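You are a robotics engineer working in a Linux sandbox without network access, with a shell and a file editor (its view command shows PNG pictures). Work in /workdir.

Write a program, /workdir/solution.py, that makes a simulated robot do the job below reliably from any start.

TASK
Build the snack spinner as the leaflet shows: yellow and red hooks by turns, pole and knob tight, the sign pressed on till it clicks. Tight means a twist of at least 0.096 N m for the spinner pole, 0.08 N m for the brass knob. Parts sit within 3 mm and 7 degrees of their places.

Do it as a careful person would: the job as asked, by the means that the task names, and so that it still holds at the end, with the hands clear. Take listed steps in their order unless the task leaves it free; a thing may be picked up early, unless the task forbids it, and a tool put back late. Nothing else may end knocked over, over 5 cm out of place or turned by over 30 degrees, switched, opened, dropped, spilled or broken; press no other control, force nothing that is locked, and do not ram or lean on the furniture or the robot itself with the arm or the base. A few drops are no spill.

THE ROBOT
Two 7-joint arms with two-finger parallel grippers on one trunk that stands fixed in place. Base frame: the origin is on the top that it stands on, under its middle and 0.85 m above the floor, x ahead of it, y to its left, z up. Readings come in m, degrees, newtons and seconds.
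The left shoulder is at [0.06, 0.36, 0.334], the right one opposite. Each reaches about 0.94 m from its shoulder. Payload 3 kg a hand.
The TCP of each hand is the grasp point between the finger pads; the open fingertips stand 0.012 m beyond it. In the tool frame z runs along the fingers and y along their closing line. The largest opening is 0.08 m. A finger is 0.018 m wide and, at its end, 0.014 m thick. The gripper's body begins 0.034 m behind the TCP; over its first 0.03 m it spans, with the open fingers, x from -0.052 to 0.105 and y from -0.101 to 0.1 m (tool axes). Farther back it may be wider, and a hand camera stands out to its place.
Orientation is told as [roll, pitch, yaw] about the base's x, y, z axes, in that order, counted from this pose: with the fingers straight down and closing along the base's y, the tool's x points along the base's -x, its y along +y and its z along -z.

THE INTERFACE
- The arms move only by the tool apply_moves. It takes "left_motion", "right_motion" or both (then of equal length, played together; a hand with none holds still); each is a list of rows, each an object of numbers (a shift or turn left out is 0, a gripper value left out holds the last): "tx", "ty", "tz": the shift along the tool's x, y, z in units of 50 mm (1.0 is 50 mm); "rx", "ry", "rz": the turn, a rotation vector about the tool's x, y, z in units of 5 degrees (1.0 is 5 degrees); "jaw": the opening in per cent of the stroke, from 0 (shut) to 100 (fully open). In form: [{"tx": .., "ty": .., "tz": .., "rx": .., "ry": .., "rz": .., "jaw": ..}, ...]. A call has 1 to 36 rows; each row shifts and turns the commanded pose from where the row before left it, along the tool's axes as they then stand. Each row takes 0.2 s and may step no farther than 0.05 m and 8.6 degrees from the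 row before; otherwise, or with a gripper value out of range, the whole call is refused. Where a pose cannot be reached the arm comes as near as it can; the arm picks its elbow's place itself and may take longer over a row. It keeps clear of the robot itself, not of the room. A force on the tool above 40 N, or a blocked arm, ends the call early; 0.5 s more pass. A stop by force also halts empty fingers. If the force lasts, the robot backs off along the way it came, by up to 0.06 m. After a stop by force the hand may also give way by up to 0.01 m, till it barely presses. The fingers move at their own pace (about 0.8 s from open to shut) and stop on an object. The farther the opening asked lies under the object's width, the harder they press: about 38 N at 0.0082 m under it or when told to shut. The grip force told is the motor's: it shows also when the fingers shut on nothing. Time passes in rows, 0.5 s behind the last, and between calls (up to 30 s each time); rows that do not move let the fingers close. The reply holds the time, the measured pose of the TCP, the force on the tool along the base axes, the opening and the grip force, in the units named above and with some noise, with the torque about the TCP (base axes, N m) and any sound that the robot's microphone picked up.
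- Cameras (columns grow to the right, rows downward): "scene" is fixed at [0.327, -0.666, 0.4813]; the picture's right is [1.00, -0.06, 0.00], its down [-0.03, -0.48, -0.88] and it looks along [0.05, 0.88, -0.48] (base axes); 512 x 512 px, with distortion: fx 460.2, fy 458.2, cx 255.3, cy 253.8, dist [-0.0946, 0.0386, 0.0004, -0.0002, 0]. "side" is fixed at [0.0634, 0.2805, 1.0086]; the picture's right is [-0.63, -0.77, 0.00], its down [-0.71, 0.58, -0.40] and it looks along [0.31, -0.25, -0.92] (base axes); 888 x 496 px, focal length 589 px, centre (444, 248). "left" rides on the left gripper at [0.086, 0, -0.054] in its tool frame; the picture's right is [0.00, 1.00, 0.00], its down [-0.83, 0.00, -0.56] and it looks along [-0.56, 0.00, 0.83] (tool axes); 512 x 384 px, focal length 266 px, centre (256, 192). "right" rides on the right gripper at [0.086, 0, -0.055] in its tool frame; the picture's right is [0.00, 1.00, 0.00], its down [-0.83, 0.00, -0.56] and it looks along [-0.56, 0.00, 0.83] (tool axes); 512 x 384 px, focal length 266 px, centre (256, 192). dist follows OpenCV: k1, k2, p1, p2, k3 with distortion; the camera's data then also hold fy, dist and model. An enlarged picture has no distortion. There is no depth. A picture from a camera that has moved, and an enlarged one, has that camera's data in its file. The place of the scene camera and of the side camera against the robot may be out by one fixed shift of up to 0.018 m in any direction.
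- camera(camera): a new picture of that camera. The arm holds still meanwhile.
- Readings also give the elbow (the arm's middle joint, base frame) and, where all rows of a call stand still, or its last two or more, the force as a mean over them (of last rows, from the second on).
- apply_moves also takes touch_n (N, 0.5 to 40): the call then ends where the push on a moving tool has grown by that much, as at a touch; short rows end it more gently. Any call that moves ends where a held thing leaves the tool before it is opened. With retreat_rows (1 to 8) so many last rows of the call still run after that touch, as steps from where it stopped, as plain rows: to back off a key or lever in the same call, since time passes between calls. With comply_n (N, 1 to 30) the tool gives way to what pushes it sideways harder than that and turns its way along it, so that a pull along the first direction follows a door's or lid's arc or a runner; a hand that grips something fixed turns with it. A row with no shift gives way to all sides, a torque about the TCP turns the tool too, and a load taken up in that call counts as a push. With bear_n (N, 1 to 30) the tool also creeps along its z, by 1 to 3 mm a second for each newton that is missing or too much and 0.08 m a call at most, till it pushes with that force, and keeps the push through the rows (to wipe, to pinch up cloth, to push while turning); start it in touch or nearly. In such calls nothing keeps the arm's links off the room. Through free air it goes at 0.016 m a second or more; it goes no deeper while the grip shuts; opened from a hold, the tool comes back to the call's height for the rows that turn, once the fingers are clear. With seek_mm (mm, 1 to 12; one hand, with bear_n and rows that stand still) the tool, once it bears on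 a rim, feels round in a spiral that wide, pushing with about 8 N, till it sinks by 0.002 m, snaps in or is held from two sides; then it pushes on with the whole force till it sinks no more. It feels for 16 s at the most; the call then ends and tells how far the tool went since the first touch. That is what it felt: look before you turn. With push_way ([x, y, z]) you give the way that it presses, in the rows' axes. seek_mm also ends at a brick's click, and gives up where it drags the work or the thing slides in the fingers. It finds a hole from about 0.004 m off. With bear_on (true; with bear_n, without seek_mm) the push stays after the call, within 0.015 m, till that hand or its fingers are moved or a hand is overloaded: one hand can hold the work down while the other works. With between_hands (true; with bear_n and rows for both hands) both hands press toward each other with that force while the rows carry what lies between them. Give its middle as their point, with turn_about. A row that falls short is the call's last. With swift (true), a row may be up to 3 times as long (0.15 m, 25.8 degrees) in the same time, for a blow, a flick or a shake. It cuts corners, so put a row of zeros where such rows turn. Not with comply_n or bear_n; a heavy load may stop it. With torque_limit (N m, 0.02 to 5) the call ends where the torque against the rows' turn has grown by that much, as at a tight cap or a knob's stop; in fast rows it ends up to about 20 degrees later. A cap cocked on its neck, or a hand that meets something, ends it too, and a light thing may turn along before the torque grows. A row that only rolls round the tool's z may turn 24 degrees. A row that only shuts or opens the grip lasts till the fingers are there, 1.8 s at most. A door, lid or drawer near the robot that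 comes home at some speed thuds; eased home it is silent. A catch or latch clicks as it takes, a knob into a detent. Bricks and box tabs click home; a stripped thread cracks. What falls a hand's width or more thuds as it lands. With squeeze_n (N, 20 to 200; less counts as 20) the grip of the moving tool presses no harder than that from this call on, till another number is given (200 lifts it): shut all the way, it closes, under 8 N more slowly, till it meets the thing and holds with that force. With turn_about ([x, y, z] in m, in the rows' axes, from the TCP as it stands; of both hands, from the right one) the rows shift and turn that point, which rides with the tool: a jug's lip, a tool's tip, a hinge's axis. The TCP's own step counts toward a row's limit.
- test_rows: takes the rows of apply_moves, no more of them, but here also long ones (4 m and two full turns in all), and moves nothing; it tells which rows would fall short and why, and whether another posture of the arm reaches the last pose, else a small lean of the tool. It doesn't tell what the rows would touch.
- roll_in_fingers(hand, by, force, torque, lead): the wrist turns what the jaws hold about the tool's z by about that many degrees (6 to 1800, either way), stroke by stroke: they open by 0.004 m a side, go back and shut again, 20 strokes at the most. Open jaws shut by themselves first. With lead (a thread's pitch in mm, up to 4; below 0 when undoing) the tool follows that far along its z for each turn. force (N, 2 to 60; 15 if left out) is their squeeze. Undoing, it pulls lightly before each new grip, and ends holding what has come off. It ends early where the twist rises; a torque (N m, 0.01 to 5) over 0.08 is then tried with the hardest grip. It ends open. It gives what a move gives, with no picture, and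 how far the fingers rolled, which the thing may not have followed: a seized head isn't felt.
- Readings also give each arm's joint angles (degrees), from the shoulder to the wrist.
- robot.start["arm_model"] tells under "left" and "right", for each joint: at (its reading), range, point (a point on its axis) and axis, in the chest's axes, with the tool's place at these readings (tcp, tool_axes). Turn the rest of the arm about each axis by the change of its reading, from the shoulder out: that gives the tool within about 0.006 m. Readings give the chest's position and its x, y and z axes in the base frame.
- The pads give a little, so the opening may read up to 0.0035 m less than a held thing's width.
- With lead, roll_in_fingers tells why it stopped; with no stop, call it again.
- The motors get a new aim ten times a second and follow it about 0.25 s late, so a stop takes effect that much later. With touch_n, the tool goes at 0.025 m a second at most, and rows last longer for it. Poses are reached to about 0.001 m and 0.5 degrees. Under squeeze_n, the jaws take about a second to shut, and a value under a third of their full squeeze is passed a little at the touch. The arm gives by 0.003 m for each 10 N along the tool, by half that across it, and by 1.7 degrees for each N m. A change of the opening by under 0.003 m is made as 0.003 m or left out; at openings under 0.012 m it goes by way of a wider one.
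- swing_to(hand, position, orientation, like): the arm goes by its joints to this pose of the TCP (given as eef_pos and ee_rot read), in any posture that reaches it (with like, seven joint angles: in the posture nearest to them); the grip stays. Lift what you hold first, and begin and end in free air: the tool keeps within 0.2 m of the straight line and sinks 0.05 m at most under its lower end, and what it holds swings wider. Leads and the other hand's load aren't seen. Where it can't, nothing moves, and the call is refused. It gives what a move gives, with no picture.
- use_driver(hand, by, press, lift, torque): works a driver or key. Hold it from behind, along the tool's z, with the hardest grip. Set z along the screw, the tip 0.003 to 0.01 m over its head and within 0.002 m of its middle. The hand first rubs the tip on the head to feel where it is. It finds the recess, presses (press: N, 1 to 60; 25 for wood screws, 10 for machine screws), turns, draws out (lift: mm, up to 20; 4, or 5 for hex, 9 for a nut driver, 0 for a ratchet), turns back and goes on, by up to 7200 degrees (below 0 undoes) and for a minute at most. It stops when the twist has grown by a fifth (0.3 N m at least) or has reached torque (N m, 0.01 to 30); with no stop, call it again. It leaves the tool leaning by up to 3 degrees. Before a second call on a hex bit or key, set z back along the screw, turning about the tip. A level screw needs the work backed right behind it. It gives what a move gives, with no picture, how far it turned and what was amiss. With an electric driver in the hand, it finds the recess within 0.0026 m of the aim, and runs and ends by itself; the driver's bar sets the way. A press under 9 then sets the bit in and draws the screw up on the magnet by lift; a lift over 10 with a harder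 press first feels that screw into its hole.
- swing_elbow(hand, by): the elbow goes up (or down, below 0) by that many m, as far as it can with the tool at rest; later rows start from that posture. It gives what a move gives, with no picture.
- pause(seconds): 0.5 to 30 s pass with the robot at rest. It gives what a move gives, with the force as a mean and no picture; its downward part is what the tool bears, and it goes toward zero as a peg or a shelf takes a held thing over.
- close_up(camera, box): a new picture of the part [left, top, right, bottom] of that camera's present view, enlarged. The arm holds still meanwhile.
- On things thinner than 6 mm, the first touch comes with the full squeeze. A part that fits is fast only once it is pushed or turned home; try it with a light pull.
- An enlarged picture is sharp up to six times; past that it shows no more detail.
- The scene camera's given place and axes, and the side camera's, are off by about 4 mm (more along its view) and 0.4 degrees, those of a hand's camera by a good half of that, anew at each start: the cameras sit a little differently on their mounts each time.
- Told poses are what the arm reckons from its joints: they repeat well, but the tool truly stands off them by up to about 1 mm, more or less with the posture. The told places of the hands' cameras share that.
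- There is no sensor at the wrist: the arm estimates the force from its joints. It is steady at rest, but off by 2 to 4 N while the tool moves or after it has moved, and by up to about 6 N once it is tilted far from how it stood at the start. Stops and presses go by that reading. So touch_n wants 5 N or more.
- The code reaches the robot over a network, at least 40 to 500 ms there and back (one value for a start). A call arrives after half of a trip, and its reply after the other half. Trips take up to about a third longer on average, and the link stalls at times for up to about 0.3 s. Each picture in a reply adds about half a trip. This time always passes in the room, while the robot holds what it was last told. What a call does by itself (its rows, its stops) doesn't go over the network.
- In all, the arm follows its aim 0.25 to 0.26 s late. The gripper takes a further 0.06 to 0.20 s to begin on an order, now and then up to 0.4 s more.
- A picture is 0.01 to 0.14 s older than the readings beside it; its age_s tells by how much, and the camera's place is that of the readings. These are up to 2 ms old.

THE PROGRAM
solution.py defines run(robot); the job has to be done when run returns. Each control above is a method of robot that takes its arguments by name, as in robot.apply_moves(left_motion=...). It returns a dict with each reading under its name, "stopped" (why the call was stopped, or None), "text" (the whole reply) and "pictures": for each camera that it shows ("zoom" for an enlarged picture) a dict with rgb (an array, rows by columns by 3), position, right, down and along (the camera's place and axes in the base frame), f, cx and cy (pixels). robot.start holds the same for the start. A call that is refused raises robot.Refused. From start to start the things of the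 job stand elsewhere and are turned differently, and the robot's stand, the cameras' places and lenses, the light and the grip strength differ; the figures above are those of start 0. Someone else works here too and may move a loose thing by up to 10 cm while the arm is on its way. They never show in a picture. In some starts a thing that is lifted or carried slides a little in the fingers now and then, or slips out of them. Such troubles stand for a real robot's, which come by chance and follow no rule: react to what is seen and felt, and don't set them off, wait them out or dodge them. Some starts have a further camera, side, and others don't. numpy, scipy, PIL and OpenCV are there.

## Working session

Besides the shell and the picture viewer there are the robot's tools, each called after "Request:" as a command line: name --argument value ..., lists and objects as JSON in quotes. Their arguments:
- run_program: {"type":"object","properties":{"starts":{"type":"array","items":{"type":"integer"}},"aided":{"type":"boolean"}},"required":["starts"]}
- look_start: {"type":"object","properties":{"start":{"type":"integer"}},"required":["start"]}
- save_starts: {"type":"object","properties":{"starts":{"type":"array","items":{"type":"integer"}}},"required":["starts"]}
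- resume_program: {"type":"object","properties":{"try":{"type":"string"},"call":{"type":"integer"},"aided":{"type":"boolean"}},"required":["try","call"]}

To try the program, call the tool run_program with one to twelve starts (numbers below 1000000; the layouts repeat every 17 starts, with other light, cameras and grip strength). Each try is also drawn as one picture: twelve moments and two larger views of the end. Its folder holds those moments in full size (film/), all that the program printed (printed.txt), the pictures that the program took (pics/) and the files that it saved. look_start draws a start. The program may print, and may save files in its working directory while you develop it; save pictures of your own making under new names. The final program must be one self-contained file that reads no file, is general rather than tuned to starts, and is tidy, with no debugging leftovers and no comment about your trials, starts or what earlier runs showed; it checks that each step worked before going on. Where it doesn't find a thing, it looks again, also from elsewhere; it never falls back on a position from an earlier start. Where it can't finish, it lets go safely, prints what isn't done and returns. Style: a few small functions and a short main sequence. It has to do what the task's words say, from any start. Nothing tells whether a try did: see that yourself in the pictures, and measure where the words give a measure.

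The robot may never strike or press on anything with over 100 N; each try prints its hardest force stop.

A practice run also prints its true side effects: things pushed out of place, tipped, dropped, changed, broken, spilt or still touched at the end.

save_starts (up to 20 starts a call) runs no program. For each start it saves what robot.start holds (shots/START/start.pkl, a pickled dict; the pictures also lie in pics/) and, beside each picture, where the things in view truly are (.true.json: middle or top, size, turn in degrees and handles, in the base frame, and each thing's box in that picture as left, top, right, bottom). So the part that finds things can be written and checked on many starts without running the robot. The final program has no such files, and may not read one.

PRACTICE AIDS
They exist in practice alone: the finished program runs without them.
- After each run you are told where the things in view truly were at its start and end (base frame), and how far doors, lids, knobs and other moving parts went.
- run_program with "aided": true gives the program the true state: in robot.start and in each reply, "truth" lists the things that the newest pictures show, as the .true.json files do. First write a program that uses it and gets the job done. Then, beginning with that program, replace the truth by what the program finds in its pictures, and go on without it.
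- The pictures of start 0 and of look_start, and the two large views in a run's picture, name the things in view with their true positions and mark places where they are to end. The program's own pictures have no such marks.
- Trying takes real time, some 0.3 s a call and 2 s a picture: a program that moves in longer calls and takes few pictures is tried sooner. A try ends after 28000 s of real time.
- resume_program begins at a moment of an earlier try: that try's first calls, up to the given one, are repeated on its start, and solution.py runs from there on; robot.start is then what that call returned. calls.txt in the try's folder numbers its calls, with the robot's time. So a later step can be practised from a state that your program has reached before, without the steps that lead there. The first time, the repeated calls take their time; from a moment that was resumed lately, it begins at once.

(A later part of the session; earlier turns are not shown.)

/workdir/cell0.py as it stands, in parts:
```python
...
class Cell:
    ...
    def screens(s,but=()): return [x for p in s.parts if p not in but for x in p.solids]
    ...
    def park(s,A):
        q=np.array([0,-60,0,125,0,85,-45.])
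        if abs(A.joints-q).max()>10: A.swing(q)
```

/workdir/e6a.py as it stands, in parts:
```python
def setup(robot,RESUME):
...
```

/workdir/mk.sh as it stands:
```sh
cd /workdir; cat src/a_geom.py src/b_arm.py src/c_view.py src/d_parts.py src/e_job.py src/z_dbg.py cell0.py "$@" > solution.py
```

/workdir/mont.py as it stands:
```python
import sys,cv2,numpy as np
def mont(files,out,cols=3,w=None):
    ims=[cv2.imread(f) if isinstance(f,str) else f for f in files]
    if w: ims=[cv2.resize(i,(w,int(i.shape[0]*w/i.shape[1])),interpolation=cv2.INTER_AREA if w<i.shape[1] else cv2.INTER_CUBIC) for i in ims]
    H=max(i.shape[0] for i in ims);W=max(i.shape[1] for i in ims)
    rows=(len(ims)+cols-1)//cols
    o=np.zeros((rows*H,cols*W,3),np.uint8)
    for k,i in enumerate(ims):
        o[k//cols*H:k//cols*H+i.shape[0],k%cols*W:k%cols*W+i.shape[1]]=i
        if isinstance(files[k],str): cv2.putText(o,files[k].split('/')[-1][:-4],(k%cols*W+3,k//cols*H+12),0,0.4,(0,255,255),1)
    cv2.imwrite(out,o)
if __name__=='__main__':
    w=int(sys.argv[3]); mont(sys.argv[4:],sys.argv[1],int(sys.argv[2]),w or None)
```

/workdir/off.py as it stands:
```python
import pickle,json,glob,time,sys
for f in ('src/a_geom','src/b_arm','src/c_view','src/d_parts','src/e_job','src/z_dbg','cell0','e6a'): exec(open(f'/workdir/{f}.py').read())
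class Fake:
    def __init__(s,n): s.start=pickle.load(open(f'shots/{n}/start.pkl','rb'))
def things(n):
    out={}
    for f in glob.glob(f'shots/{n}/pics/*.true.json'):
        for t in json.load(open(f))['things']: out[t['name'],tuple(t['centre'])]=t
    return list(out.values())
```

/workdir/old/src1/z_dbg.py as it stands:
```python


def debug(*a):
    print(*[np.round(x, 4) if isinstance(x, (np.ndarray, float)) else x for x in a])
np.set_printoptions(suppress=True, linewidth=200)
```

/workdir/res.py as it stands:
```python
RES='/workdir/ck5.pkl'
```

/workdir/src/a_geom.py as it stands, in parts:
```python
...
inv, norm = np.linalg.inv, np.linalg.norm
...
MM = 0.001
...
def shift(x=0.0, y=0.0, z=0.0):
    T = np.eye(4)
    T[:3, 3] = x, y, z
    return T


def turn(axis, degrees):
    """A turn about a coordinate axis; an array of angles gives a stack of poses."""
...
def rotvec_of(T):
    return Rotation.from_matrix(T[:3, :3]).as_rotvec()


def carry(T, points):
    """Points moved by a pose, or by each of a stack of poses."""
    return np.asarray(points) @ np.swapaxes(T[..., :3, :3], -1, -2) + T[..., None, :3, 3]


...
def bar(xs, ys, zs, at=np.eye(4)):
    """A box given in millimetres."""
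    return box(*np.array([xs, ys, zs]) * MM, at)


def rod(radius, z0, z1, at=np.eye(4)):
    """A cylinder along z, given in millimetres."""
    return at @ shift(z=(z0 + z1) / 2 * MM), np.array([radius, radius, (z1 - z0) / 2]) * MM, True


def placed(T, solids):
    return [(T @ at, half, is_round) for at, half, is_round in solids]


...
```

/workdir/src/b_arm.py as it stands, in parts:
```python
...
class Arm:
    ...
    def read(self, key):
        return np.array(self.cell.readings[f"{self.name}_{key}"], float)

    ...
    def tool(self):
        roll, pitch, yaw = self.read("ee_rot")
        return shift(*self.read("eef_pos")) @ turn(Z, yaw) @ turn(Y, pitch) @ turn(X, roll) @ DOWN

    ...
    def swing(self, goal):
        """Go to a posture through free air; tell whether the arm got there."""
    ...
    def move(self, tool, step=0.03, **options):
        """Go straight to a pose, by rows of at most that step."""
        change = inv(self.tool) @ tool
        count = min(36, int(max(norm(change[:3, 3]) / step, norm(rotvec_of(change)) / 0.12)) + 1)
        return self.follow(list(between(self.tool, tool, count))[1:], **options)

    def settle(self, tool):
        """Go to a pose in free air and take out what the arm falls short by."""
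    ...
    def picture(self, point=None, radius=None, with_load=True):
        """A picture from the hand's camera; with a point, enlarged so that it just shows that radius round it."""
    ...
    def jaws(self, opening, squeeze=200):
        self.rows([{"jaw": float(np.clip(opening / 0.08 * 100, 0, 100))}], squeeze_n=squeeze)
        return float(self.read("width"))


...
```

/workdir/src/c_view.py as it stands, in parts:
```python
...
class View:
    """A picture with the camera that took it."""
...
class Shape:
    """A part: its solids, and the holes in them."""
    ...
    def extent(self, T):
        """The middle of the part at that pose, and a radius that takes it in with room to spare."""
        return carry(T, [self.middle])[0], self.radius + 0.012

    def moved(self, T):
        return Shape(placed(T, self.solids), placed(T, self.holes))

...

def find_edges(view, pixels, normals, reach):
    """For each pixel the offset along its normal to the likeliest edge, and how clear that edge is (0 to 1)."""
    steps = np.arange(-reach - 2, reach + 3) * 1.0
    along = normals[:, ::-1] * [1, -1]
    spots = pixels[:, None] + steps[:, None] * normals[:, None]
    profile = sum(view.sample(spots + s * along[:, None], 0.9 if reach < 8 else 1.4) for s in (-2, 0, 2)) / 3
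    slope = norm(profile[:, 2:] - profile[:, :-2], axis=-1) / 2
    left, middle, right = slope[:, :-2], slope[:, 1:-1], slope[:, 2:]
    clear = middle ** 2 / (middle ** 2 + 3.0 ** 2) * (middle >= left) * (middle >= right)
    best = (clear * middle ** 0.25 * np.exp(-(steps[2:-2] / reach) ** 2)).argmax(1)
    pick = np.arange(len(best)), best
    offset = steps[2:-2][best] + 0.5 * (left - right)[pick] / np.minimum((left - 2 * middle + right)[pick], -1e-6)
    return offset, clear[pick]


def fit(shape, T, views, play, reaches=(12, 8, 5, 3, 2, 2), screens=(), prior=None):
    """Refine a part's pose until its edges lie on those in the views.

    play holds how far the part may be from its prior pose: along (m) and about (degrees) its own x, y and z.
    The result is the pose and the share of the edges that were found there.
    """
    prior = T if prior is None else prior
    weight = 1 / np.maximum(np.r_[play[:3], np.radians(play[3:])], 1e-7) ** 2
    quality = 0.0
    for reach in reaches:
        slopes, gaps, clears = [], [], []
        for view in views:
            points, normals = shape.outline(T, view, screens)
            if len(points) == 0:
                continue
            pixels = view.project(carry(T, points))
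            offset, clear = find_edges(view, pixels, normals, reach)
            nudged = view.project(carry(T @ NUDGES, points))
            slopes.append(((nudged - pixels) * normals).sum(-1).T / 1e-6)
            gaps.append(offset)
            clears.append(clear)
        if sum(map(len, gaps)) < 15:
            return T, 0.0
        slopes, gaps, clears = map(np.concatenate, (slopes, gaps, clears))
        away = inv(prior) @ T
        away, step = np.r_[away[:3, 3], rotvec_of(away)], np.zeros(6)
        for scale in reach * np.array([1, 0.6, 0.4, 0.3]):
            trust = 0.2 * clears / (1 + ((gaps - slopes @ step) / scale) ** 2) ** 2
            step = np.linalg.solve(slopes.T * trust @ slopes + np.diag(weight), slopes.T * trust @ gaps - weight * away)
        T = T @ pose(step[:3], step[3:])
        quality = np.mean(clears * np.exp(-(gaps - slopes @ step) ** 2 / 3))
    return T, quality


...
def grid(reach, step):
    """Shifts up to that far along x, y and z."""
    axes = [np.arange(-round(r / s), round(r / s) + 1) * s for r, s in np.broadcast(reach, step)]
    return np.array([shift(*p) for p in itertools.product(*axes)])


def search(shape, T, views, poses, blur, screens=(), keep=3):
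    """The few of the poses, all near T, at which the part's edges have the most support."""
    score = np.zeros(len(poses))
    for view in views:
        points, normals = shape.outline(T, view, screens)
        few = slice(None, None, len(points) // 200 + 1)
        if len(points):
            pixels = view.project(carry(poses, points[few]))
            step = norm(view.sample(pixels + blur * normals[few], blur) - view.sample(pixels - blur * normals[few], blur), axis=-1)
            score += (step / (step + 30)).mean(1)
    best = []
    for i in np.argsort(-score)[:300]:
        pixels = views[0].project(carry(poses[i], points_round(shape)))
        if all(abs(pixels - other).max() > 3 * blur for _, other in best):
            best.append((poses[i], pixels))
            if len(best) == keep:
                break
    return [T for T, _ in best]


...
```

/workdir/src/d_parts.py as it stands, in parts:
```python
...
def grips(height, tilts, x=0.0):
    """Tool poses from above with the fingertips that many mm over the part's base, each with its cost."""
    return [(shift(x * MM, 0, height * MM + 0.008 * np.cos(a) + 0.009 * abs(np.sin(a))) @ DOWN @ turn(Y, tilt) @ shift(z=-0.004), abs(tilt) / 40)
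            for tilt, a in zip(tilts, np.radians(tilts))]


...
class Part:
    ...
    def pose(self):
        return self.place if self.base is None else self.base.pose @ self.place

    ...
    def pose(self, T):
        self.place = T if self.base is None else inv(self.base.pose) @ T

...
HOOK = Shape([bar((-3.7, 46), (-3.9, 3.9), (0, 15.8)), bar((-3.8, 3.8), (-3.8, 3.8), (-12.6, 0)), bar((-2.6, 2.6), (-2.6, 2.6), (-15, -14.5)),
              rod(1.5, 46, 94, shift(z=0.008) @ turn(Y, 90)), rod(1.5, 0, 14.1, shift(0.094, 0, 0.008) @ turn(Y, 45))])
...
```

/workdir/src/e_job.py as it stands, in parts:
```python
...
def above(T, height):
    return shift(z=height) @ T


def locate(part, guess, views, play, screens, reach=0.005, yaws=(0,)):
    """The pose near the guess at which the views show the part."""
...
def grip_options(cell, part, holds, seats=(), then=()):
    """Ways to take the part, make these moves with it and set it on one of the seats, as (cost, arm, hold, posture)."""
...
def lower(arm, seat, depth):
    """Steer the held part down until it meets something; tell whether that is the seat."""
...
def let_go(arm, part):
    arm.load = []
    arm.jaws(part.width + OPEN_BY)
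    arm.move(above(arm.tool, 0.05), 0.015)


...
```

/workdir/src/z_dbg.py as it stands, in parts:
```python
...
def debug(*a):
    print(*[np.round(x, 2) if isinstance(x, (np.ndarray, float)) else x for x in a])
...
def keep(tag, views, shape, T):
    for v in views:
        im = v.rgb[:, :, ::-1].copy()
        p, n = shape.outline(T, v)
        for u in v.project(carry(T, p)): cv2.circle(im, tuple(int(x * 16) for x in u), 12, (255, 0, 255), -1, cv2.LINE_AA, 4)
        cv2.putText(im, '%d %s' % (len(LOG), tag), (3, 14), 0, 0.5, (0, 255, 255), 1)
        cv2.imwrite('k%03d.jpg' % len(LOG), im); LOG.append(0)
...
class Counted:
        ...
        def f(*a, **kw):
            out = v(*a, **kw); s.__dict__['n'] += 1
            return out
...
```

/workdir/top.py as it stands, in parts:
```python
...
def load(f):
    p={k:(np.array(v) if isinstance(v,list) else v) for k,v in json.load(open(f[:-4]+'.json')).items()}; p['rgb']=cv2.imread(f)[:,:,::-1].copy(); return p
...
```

View /tmp/m.png

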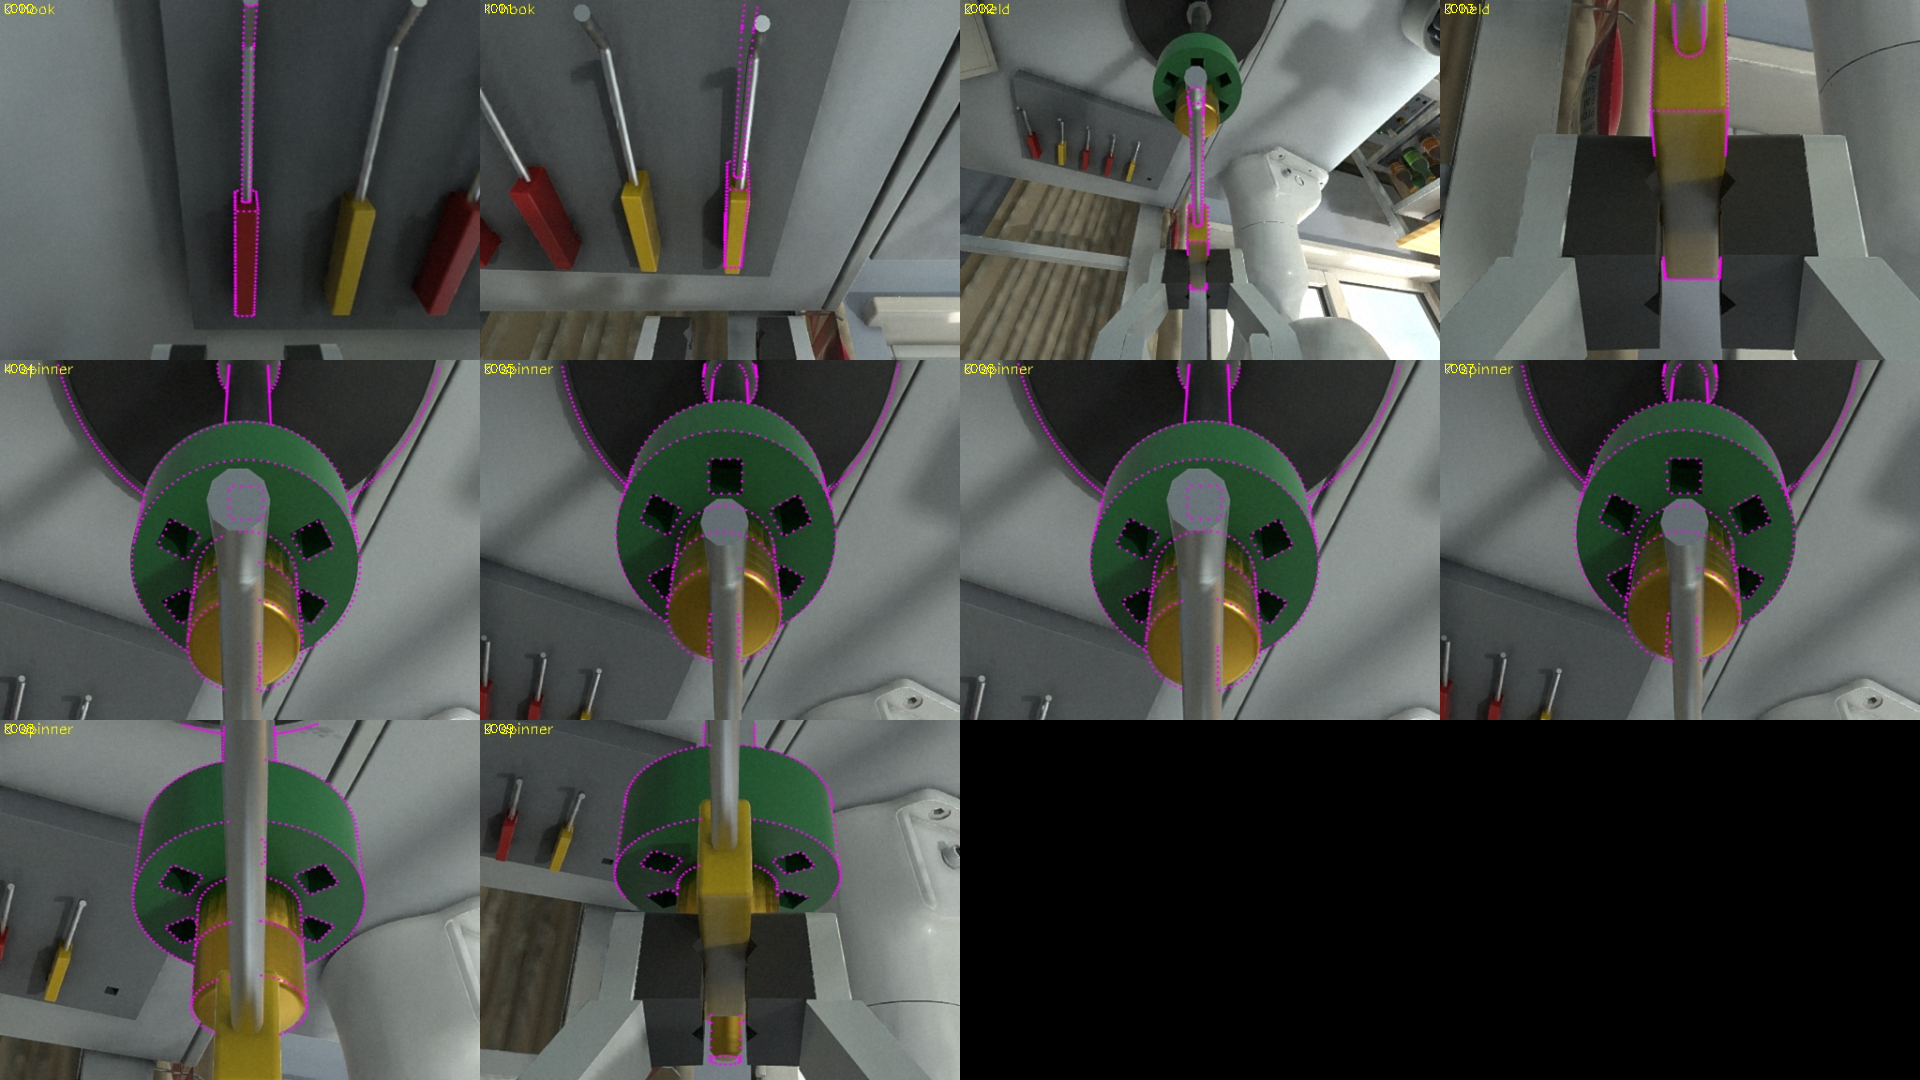

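```bash
cd /workdir && cat > e8.py <<'EOF'
def run(robot):
    c,first=setup(robot,RES)
    foot,pole,ring,hub,knob,sign,pb,hb,*hooks=c.parts
    R,L=c.arms
    out=[]
    def rec(v,tag,T):
        out.append((tag,dict(rgb=v.rgb,f=v.f,cx=v.centre[0]+.5,cy=v.centre[1]+.5),v.eye,v.screens,T,A.tool))
    for idx,s,A,tilt,xg in ((4,180,L,0,17),(5,180,L,15,22),(5,0,L,-15,17),(2,0,R,0,17),(1,180,R,15,17),(2,180,R,0,20),(1,0,R,15,20)):
        h=hooks[idx]; tag='%d %d %s %d %d'%(idx,s,A.name,tilt,xg)
        h.holds=[(shift(xg*MM)@turn(Z,s)@g,k) for g,k in grips(2.5,[tilt])]
        opts=[o for o in grip_options(c,h,h.holds) if o[1] is A]
        if not opts: debug('skip',tag); continue
        _,A,hold,q=opts[0]; c.park(A.other); A.jaws(0.021); A.swing(q)
        v=A.picture(*h.shape.extent(h.pose)); h.pose=locate(h,h.pose,[v],(0.003,0.003,0.0002,0.5,0.5,3),c.screens([h])); rec(v,'board '+tag,h.pose)
        A.settle(above(h.pose@hold,0.02)); A.move(h.pose@hold,0.005); P0=A.tool
        A.jaws(0); A.grip=inv(A.tool)@h.pose; home=h.pose; h.base=h.place=None
        A.move(above(A.tool,0.02),0.005); A.move(above(A.tool,0.05)); A.load=placed(A.grip,h.shape.solids)
        T=A.tool@A.grip
        for p,r in (((0.05,0,0),0.07),((0,0,0),0.025),((0.046,0,0.008),0.02),((0.1,0,0.012),0.015)):
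            rec(A.picture(carry(T,[p])[0],r,False),'own '+tag,T)
        A.settle(above(P0,0.022))
        debug(lower(A,home,0.015)); h.base=hb; h.pose=home; let_go(A,h)
    pickle.dump(out,open('views.pkl','wb'))
EOF
sh mk.sh e6a.py res.py e8.py
```

```text
(no output)
```

Request:
resume_program --try "027_start3" --call 424 --aided true

```text
start 3: the program ran to its end; ended at 771 s after 238 calls; force stops 0; side effects: none; picture: runs/039_start3/film.png
truly, at the start (base frame, m): spinner foot middle [0.274, 0.104, 0.018], turned -131.0 degrees; bearing ring middle [0.259, -0.153, 0.014], turned 135.0 degrees; spinner hub middle [0.356, -0.095, 0.021], turned -87.0 degrees; yellow hook middle [0.245, 0.354, 0.023], turned -90.0 degrees; yellow hook middle [0.285, 0.354, 0.023], turned -90.0 degrees; red hook middle [0.325, 0.354, 0.023], turned -90.0 degrees; red hook middle [0.365, 0.354, 0.023], turned -90.0 degrees; yellow hook middle [0.405, 0.354, 0.023], turned -90.0 degrees; red hook middle [0.445, 0.354, 0.023], turned -90.0 degrees; spinner pole middle [0.389, -0.163, 0.106], turned -87.0 degrees; brass knob middle [0.325, -0.174, 0.023], turned 39.0 degrees; snack sign middle [0.447, -0.116, 0.042], turned -87.0 degrees; spinner leaflet middle [0.62, 0.066, 0.133], turned -88.0 degrees; right curtain middle [0.176, 0.723, 0.359], slid to 0.6446 (shut 0.0, open 0.806); hook board middle [0.345, 0.35, 0.011], turned -90.0 degrees; bean packet middle [0.18, 0.59, 0.06], turned -90.0 degrees
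truly, at the end (base frame, m): spinner foot middle [0.274, 0.104, 0.018], turned -132.0 degrees; bearing ring middle [0.274, 0.104, 0.176], turned -131.0 degrees; spinner hub middle [0.274, 0.104, 0.191], turned -71.0 degrees; yellow hook middle [0.246, 0.355, 0.023], turned -90.0 degrees; yellow hook middle [0.286, 0.355, 0.023], turned -90.0 degrees; red hook middle [0.326, 0.356, 0.023], turned -90.0 degrees; red hook middle [0.366, 0.355, 0.023], turned -90.0 degrees; yellow hook middle [0.405, 0.355, 0.023], turned -91.0 degrees; red hook middle [0.446, 0.356, 0.023], turned -90.0 degrees; spinner pole middle [0.274, 0.104, 0.118], turned 63.0 degrees; brass knob middle [0.274, 0.104, 0.224], turned -24.0 degrees; snack sign middle [0.449, -0.117, 0.042], turned -86.0 degrees; hook board middle [0.346, 0.351, 0.011], turned -90.0 degrees; bean packet middle [0.18, 0.59, 0.06], turned -90.0 degrees; bean packet middle [0.18, 0.59, -0.085], turned -84.0 degrees; right curtain middle [0.176, 0.723, 0.359], slid to 0.6446 (shut 0.0, open 0.806)
truly, parts that move: right curtain slides from 0 (shut) to 806 (open) mm: 644.6 at the start, 644.6 to 644.6 on the way, 644.6 at the end
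5,0.4,-1.0(0) -0.5,0.3,-0.0(2) -0.5,0.3,-0.1(9)
  down t=576 [404.5 386.7  35. ] F [-1.6  3.9  2.8] w 6.8 g 29.3 | None | 
True
  locate hook 0.85 [444.76 404.24  21.  ] [ 0.76 -0.24  0.  ] [-0.  -0.  -0.2]
    0.4,0.5,-21.7(0) 0.3,0.4,-20.7(0) 0.0,-0.7,-18.6(0) -0.0,0.2,-17.3(1) -0.0,0.3,-16.1(1) -0.1,0.4,-14.3(0) -0.0,0.2,-12.7(2) 0.1,0.1,-11.3(1) -0.1,0.1,-9.8(0) 0.2,-0.1,-6.4(-1) -0.1,-0.0,-5.2(5) -0.3,-0.3,-4.6(11)
  down t=605 [445.2 383.9  41.7] F [0.4 2.2 3.6] w 6.8 g 29.1 | None | 
False
  locate hook 0.82 [444.95 406.04  21.  ] [-1.8   0.19  0.  ] [-0.  -0.   0.2]
    0.2,-0.3,-21.9(0) 0.1,0.0,-20.6(0) -0.3,0.1,-19.2(-1) -0.2,0.1,-17.7(-1) 0.0,0.2,-16.1(-1) -0.1,0.5,-15.1(-2) 0.5,-0.1,-13.3(-2) 0.8,-0.4,-11.8(-2) 0.7,-0.5,-10.0(-2) 0.4,-0.4,-7.6(-2) 0.3,-0.7,-3.9(-1) 0.2,-0.4,-2.8(-1) -0.1,-0.6,-1.3(-2) 0.1,-0.5,-0.2(-2) 0.1,-0.5,0.0(2) 0.1,-0.5,-0.0(7) 0.1,-0.5,-0.0(10)
  down t=643 [445.3 390.6  37.1] F [-0.4  1.9  3.5] w 6.8 g 29.4 | None | 
True
refused left [ -5. -27.   3. 140.  18.  55. -87.] [  0. -60.   0. 125.   0.  85. -45.]
  locate hook 0.87 [325.69 406.12  21.  ] [-1.12  0.69 -0.  ] [-0.1 -0.1 -0. ]
    -0.2,0.0,-22.4(0) -0.2,0.0,-21.1(0) -0.3,0.1,-19.3(-0) 0.9,-0.2,-17.0(1) -0.1,0.2,-16.0(0) -0.1,-0.1,-14.9(0) -0.2,-0.2,-13.5(-0) -0.3,-0.1,-12.0(0) -0.4,-0.4,-9.7(1) -0.3,-0.2,-6.8(1) -0.1,0.0,-3.6(1) -0.2,-0.1,-2.5(0) -0.3,-0.2,-1.2(0) -0.5,-0.5,-0.0(-1) -0.6,-0.7,0.1(2) -0.6,-1.0,0.2(3) -0.7,-1.0,0.2(6) -0.6,-1.0,0.2(7)
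  down t=691 [325.8 389.5  35.4] F [0.4 2.8 3.7] w 6.8 g 28.4 | None | 
True
skip 1 180 right 15 17
  locate hook 0.81 [326.04 405.54  20.99] [ 0.58  0.35 -0.01] [-0.  0. -0.]
    -1.0,0.6,-23.2(0) 0.2,0.2,-20.3(-1) 0.3,-0.2,-19.6(-1) 0.2,-0.0,-18.6(-2) 0.2,-0.0,-16.5(-1) -0.2,-0.2,-15.3(-1) 0.0,-0.3,-14.1(-1) -0.2,-0.1,-12.3(-0) -0.0,0.1,-11.0(-0) 0.2,-0.0,-8.4(1) 0.1,-0.1,-6.2(0) -0.2,-0.4,-3.2(-0) -0.1,-0.2,-2.1(-0) 0.0,-0.3,-0.1(0) 0.0,-0.3,-0.1(2) -0.1,-0.5,-0.1(4) -0.1,-0.5,-0.1(6) -0.4,-1.2,-0.1(12)
  down t=730 [326.3 386.8  35.5] F [ 0.1 -1.1  5. ] w 6.8 g 29.0 | None | 
True
  locate hook 0.86 [286.02 407.3   21.  ] [-2.3   1.02  0.  ] [-0.  -0.1  0. ]
    0.4,0.3,-21.8(0) 0.4,0.1,-20.5(-0) 0.5,0.2,-18.8(1) 0.3,-0.5,-16.8(-1) -0.8,0.1,-15.6(0) 0.1,-0.1,-14.1(1) 0.0,-0.1,-12.3(0) 0.1,-0.2,-11.2(1) 0.1,-0.1,-9.6(1) 0.2,-0.4,-5.8(0) 0.4,0.4,-3.3(1) 0.5,0.2,-1.9(0) 0.4,-0.0,-0.2(1) 0.4,-0.1,-0.0(3) -0.0,-0.4,-0.1(5) -0.0,-0.4,-0.1(8)
  down t=768 [286.4 385.6  37.8] F [1.9 1.6 2.9] w 6.8 g 29.2 | None | 
True
```

```bash
cd /workdir && python3 - <<'EOF'
p='src/c_view.py'; s=open(p).read()
s=s.replace('''def find_edges(''','''def rarity(normals):
    """Weights under which the short ends of a long part count as much as its sides."""
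    return np.minimum(1, CROWD / ((normals @ normals.T) ** 16).sum(1))


CROWD = 25


def find_edges(''')
s=s.replace('''        slopes, gaps, clears = [], [], []''','''        slopes, gaps, clears, shares = [], [], [], []''')
s=s.replace('''            clears.append(clear)
''','''            clears.append(clear)
            shares.append(rarity(normals))
''')
s=s.replace("slopes, gaps, clears = map(np.concatenate, (slopes, gaps, clears))","slopes, gaps, clears, shares = map(np.concatenate, (slopes, gaps, clears, shares))")
s=s.replace("trust = 0.2 * clears /","trust = 0.3 * shares * clears /")
s=s.replace("quality = np.mean(clears * np.exp(-(gaps - slopes @ step) ** 2 / 3))","quality = np.average(clears * np.exp(-(gaps - slopes @ step) ** 2 / 3), weights=shares)")
s=s.replace('''        few = slice(None, None, len(points) // 200 + 1)
        if len(points):
''','''        if len(points):
            shares = np.cumsum(rarity(normals))
            few = np.unique(np.searchsorted(shares, np.linspace(0, shares[-1], 150)))
''')
open(p,'w').write(s)
EOF
cat > t.py <<'EOF'
exec(open('off.py').read())
import os
V=pickle.load(open('runs/039_start3/views.pkl','rb')); os.chdir('/tmp')
vs=[View(p,eye,scr) for tag,p,eye,scr,T,tool in V]
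def hook(w=3.9,r=-3.7,f=46,top=15.8,wr=1.5):
    return Shape([bar((r, f), (-w, w), (0, top)), bar((-3.8, 3.8), (-3.8, 3.8), (-12.6, 0)), bar((-2.6,2.6),(-2.6,2.6),(-15,-14.5)), rod(wr, 46, 94, shift(z=0.008) @ turn(Y, 90)),
              rod(wr, 0, 14.1, shift(0.094, 0, 0.008) @ turn(Y, 45))])
for CROWD in (1000,25,10):
  H=hook(); print('CROWD',CROWD)
  for k in range(0,len(V),5):
    T=V[k+1][4]; tool=V[k+1][5]; sh=H.moved(inv(tool)@T); out=['%-24s'%V[k][0]]
    for sel in ([1,2],[1,2,3,4]):
        views=[vs[k+i] for i in sel]
        S,q=fit(sh,tool,views,(0.003,0.0003,0.003,0.5,4,1),(12,8,5,3,2,2))
        D=inv(T)@S@inv(tool)@T; out+=['|',round(q,2),(D[:3,3]*1000).round(1),np.degrees(rotvec_of(D)).round(1)]
    print(*out)
    if CROWD==25: keep('a',views,H,S@inv(tool)@T)
EOF
rm -f /tmp/k0*; python3 t.py; python3 mont.py /tmp/m.png 8 250 /tmp/k0*.jpg
```

```text
CROWD 1000
board 4 180 left 0 17    | 0.65 [-2.5  0.  -1.5] [-0.1  0.4 -0.7] | 0.54 [-1.1  0.  -0.9] [-0.4 -0.1 -0.7]
board 5 180 left 15 22   | 0.61 [-0.3  0.4 -4.2] [-0.1 -0.2  0.4] | 0.34 [ 0.4  1.6 -0.9] [ 0.9  1.3 -1.2]
board 5 0 left -15 17    | 0.63 [ 0.6  0.6 -0.1] [0.1 0.4 0. ] | 0.56 [ 2.1  0.7 -1. ] [-0.4 -0.1 -0. ]
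board 2 0 right 0 17     | 0.74 [ 1.8 -0.2 -0.2] [-0.5  0.6 -0.3] | 0.66 [ 2.4 -0.3 -1. ] [ 0.3 -0.3  0.2]
board 2 180 right 0 20   | 0.67 [-2.1  0.6 -1.2] [ 0.   1.1 -0.6] | 0.55 [ 0.2  0.6 -0.2] [-0.2 -1.4 -0.7]
board 1 0 right 15 20    | 0.75 [ 1.8  0.4 -2.3] [-0.3  2.1  0.3] | 0.62 [ 2.9  0.5 -5. ] [-0.4 -4.   0. ]
CROWD 25
board 4 180 left 0 17    | 0.63 [-0.   0.1 -0.4] [-0.  -0.6 -0.7] | 0.54 [ 0.5 -0.  -0.2] [-0.1 -1.4 -0.5]
board 5 180 left 15 22   | 0.43 [-0.6  0.  -1.4] [-0.1  2.3  0.6] | 0.26 [ 0.5  0.8 -1.4] [ 0.2  0.7 -0.8]
board 5 0 left -15 17    | 0.6 [-0.4  0.5  0.4] [0.3 0.7 0.1] | 0.55 [-0.3  0.5  0.4] [0.2 1.  0.1]
board 2 0 right 0 17     | 0.75 [ 1.4 -0.2  0.2] [-0.2  0.3  0.3] | 0.68 [ 2.1 -0.3 -0.6] [-0.1 -0.   0.2]
board 2 180 right 0 20   | 0.6 [-0.7  0.5 -0.5] [-0.   0.5 -0.6] | 0.55 [0.6 0.5 0. ] [-0.  -1.6 -0.6]
board 1 0 right 15 20    | 0.64 [0.7 0.3 0. ] [-0.   1.3 -0. ] | 0.64 [ 0.8  0.4 -0.2] [-0.1  1.4  0.2]
CROWD 10
board 4 180 left 0 17    | 0.65 [ 0.   0.1 -0.4] [-0.  -0.6 -0.7] | 0.55 [ 0.5  0.  -0.2] [-0.  -1.3 -0.5]
board 5 180 left 15 22   | 0.4 [-0.6 -0.  -1.4] [-0.1  2.4  0.6] | 0.23 [ 0.5  0.3 -1.3] [ 0.1  0.9 -0.5]
board 5 0 left -15 17    | 0.59 [-0.4  0.4  0.5] [ 0.3  0.7 -0.6] | 0.46 [ 1.4  0.5 -0.6] [0.2 0.1 0.1]
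board 2 0 right 0 17     | 0.75 [ 1.3 -0.2  0.2] [-0.1  0.3  0.3] | 0.67 [ 2.2 -0.2 -0.8] [-0.1 -0.2  0.2]
board 2 180 right 0 20   | 0.65 [ 0.5  0.2 -0. ] [-0.  -1.5 -0.4] | 0.56 [0.6 0.2 0. ] [ 0.  -1.6 -0.4]
board 1 0 right 15 20    | 0.63 [0.7 0.3 0. ] [-0.1  1.3 -0.5] | 0.63 [ 0.8  0.3 -0.2] [0.1 1.4 0.3]
```

View /tmp/m.png

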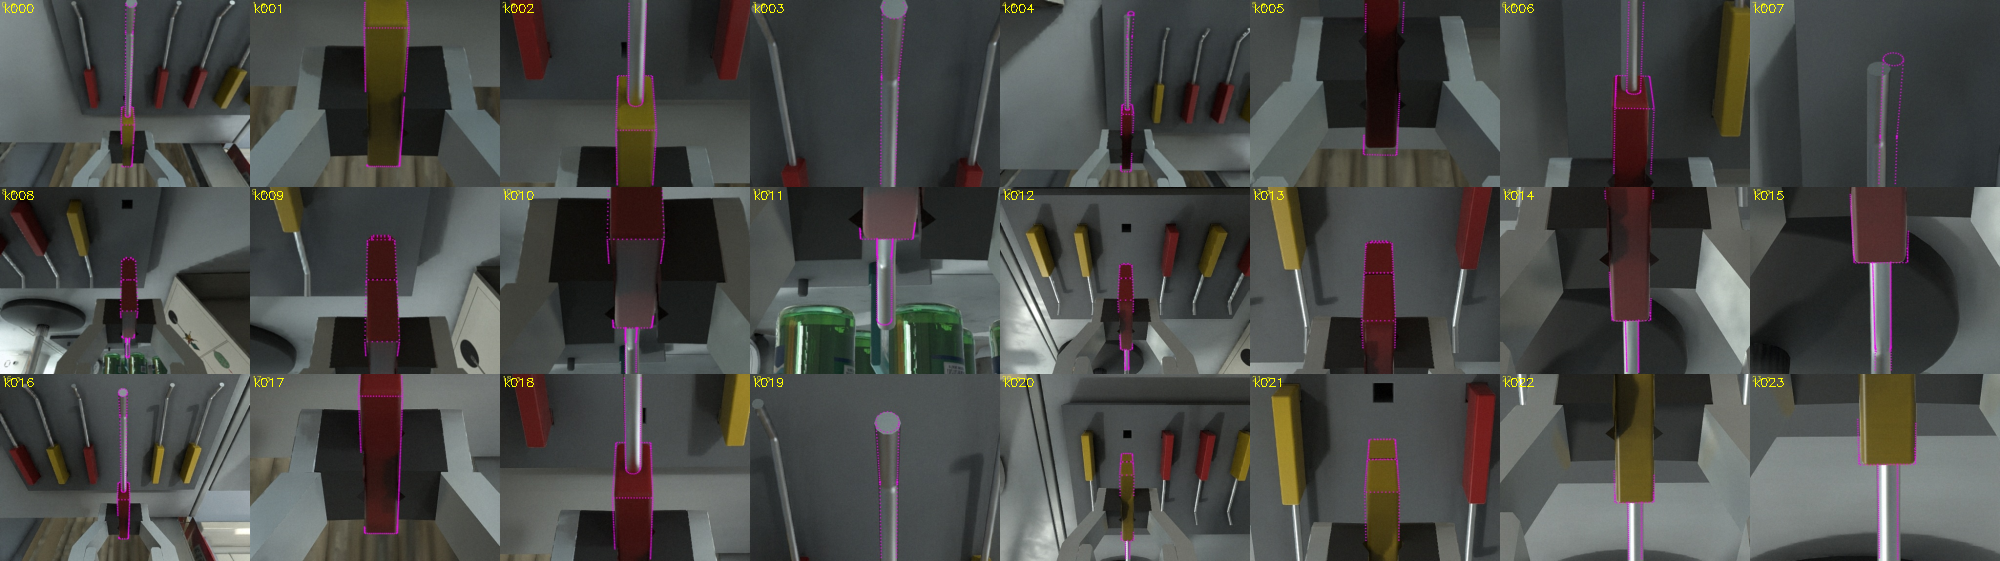

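```bash
cd /workdir && cat > t.py <<'EOF'
exec(open('off.py').read())
import os
V=pickle.load(open('runs/039_start3/views.pkl','rb')); os.chdir('/tmp')
vs=[View(p,eye,scr) for tag,p,eye,scr,T,tool in V]
H=HOOK
rng=np.random.default_rng(1)
for k in range(0,len(V),5):
  for trial in range(4):
    T=V[k+1][4]; tool=V[k+1][5]; G=inv(tool)@T; 
    G=shift(y=-(G@[0.017,0,0,1])[1])@G
    if trial: G=shift(rng.uniform(-4,4)*MM,0,rng.uniform(-6,6)*MM)@turn(Y,rng.uniform(-8,8))@G
    shape=H.moved(G); out=['%-24s'%V[k][0]]; t0=time.time()
    views=[vs[k+i] for i in (1,2)]
    pitches = np.arange(-12, 12, np.degrees(0.0006 / shape.radius))
    slides = (grid((0.007, 0, 0.007), 0.001)[:, None] @ turn(Y, pitches)).reshape(-1, 4, 4)
    starts = [tool] + search(shape, tool, views, tool @ slides, 4, keep=5)
    fits = [fit(shape, S, views, (0.003, 0.0003, 0.003, 0.5, 4, 1), (8, 5, 3, 2, 2)) for S in starts]
    S,q=max(fits,key=lambda f:f[1])
    D=inv(T)@S@G; out+=['|',round(q,2),(D[:3,3]*1000).round(1),np.degrees(rotvec_of(D)).round(1),np.array([f[1] for f in fits]).round(2),round(time.time()-t0,1)]
    print(*out)
    if k==5: keep('a',views,H,S@G)
EOF
rm -f /tmp/k0*; python3 t.py; python3 mont.py /tmp/m.png 4 500 /tmp/k0*.jpg
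```

```text
board 4 180 left 0 17    | 0.65 [-2.5 -0.1 -1.5] [-0.   0.5 -0.6] [0.6  0.65 0.6  0.57 0.5  0.61] 0.8
board 4 180 left 0 17    | 0.64 [-2.9 -0.1 -1.7] [ 0.1  0.7 -0.5] [0.51 0.59 0.64 0.49 0.51 0.49] 0.6
board 4 180 left 0 17    | 0.65 [-2.5 -0.1 -1.5] [-0.1  0.5 -0.5] [0.51 0.65 0.6  0.5  0.59 0.46] 0.7
board 4 180 left 0 17    | 0.65 [-2.5 -0.1 -1.5] [-0.1  0.5 -0.5] [0.52 0.65 0.6  0.5  0.46 0.49] 0.7
board 5 180 left 15 22   | 0.62 [-0.4  0.4 -4.1] [-0.   0.6  0.3] [0.46 0.6  0.58 0.62] 0.5
board 5 180 left 15 22   | 0.62 [-1.9  0.5 -5.1] [0.  2.3 0.2] [0.38 0.59 0.58 0.51 0.62] 0.5
board 5 180 left 15 22   | 0.62 [-0.4  0.4 -4.1] [0.  0.6 0.3] [0.53 0.6  0.6  0.61 0.62] 0.4
board 5 180 left 15 22   | 0.62 [-0.4  0.4 -4.3] [-0.1 -0.3  0.3] [0.41 0.5  0.59 0.62 0.55] 0.5
board 5 0 left -15 17    | 0.62 [-0.3  0.6  0.4] [0.1 0.7 0.1] [0.62 0.59 0.57 0.6  0.48 0.53] 0.5
board 5 0 left -15 17    | 0.6 [-1.6  0.5  0.8] [0.  0.8 0.1] [0.38 0.6  0.59 0.53 0.55 0.59] 0.5
board 5 0 left -15 17    | 0.6 [ 2.1  0.6 -1.3] [ 0.   5.9 -0.3] [0.39 0.6  0.58 0.53 0.6  0.58] 0.5
board 5 0 left -15 17    | 0.6 [ 2.1  0.6 -1.3] [-0.   5.9 -0.3] [0.32 0.6  0.6  0.56 0.6  0.49] 0.5
board 2 0 right 0 17     | 0.73 [ 1.7 -0.2 -0.2] [-0.3 -0.1 -0.3] [0.72 0.73 0.73 0.69 0.62 0.58] 0.5
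board 2 0 right 0 17     | 0.73 [ 1.7 -0.2 -0.2] [-0.3 -0.  -0.3] [0.42 0.73 0.73 0.69 0.73 0.64] 0.5
board 2 0 right 0 17     | 0.74 [ 1.8 -0.2 -0.3] [-0.3 -0.  -0.3] [0.67 0.74 0.73 0.71 0.72 0.69] 0.5
board 2 0 right 0 17     | 0.73 [ 1.4 -0.2  0.1] [-0.2  0.1 -0.3] [0.32 0.71 0.69 0.73 0.65 0.71] 0.5
board 2 180 right 0 20   | 0.66 [-2.9  0.4 -1.7] [-0.  -0.2 -0.5] [0.56 0.57 0.63 0.56 0.66 0.52] 0.6
board 2 180 right 0 20   | 0.66 [-2.9  0.4 -1.7] [ 0.  -0.2 -0.5] [0.48 0.63 0.57 0.66 0.62 0.54] 0.6
board 2 180 right 0 20   | 0.66 [-2.9  0.4 -1.7] [-0.  -0.2 -0.5] [0.45 0.63 0.66 0.58 0.61 0.62] 0.6
board 2 180 right 0 20   | 0.66 [-2.8  0.4 -1.6] [-0.1 -0.3 -0.5] [0.51 0.63 0.66 0.59 0.62 0.53] 0.6
board 1 0 right 15 20    | 0.75 [ 3.2  0.5 -5.1] [-0.2  3.   0.2] [0.7  0.71 0.71 0.74 0.56 0.75] 0.6
board 1 0 right 15 20    | 0.74 [ 2.9  0.5 -4.5] [-0.2  2.8  0.2] [0.71 0.71 0.73 0.7  0.74] 0.4
board 1 0 right 15 20    | 0.73 [ 2.8  0.5 -5. ] [-0.2  1.1  0.2] [0.73 0.72 0.71 0.73 0.7 ] 0.4
board 1 0 right 15 20    | 0.74 [ 2.7  0.5 -4.1] [-0.2  2.7  0.2] [0.71 0.72 0.71 0.71 0.74 0.7 ] 0.5
```

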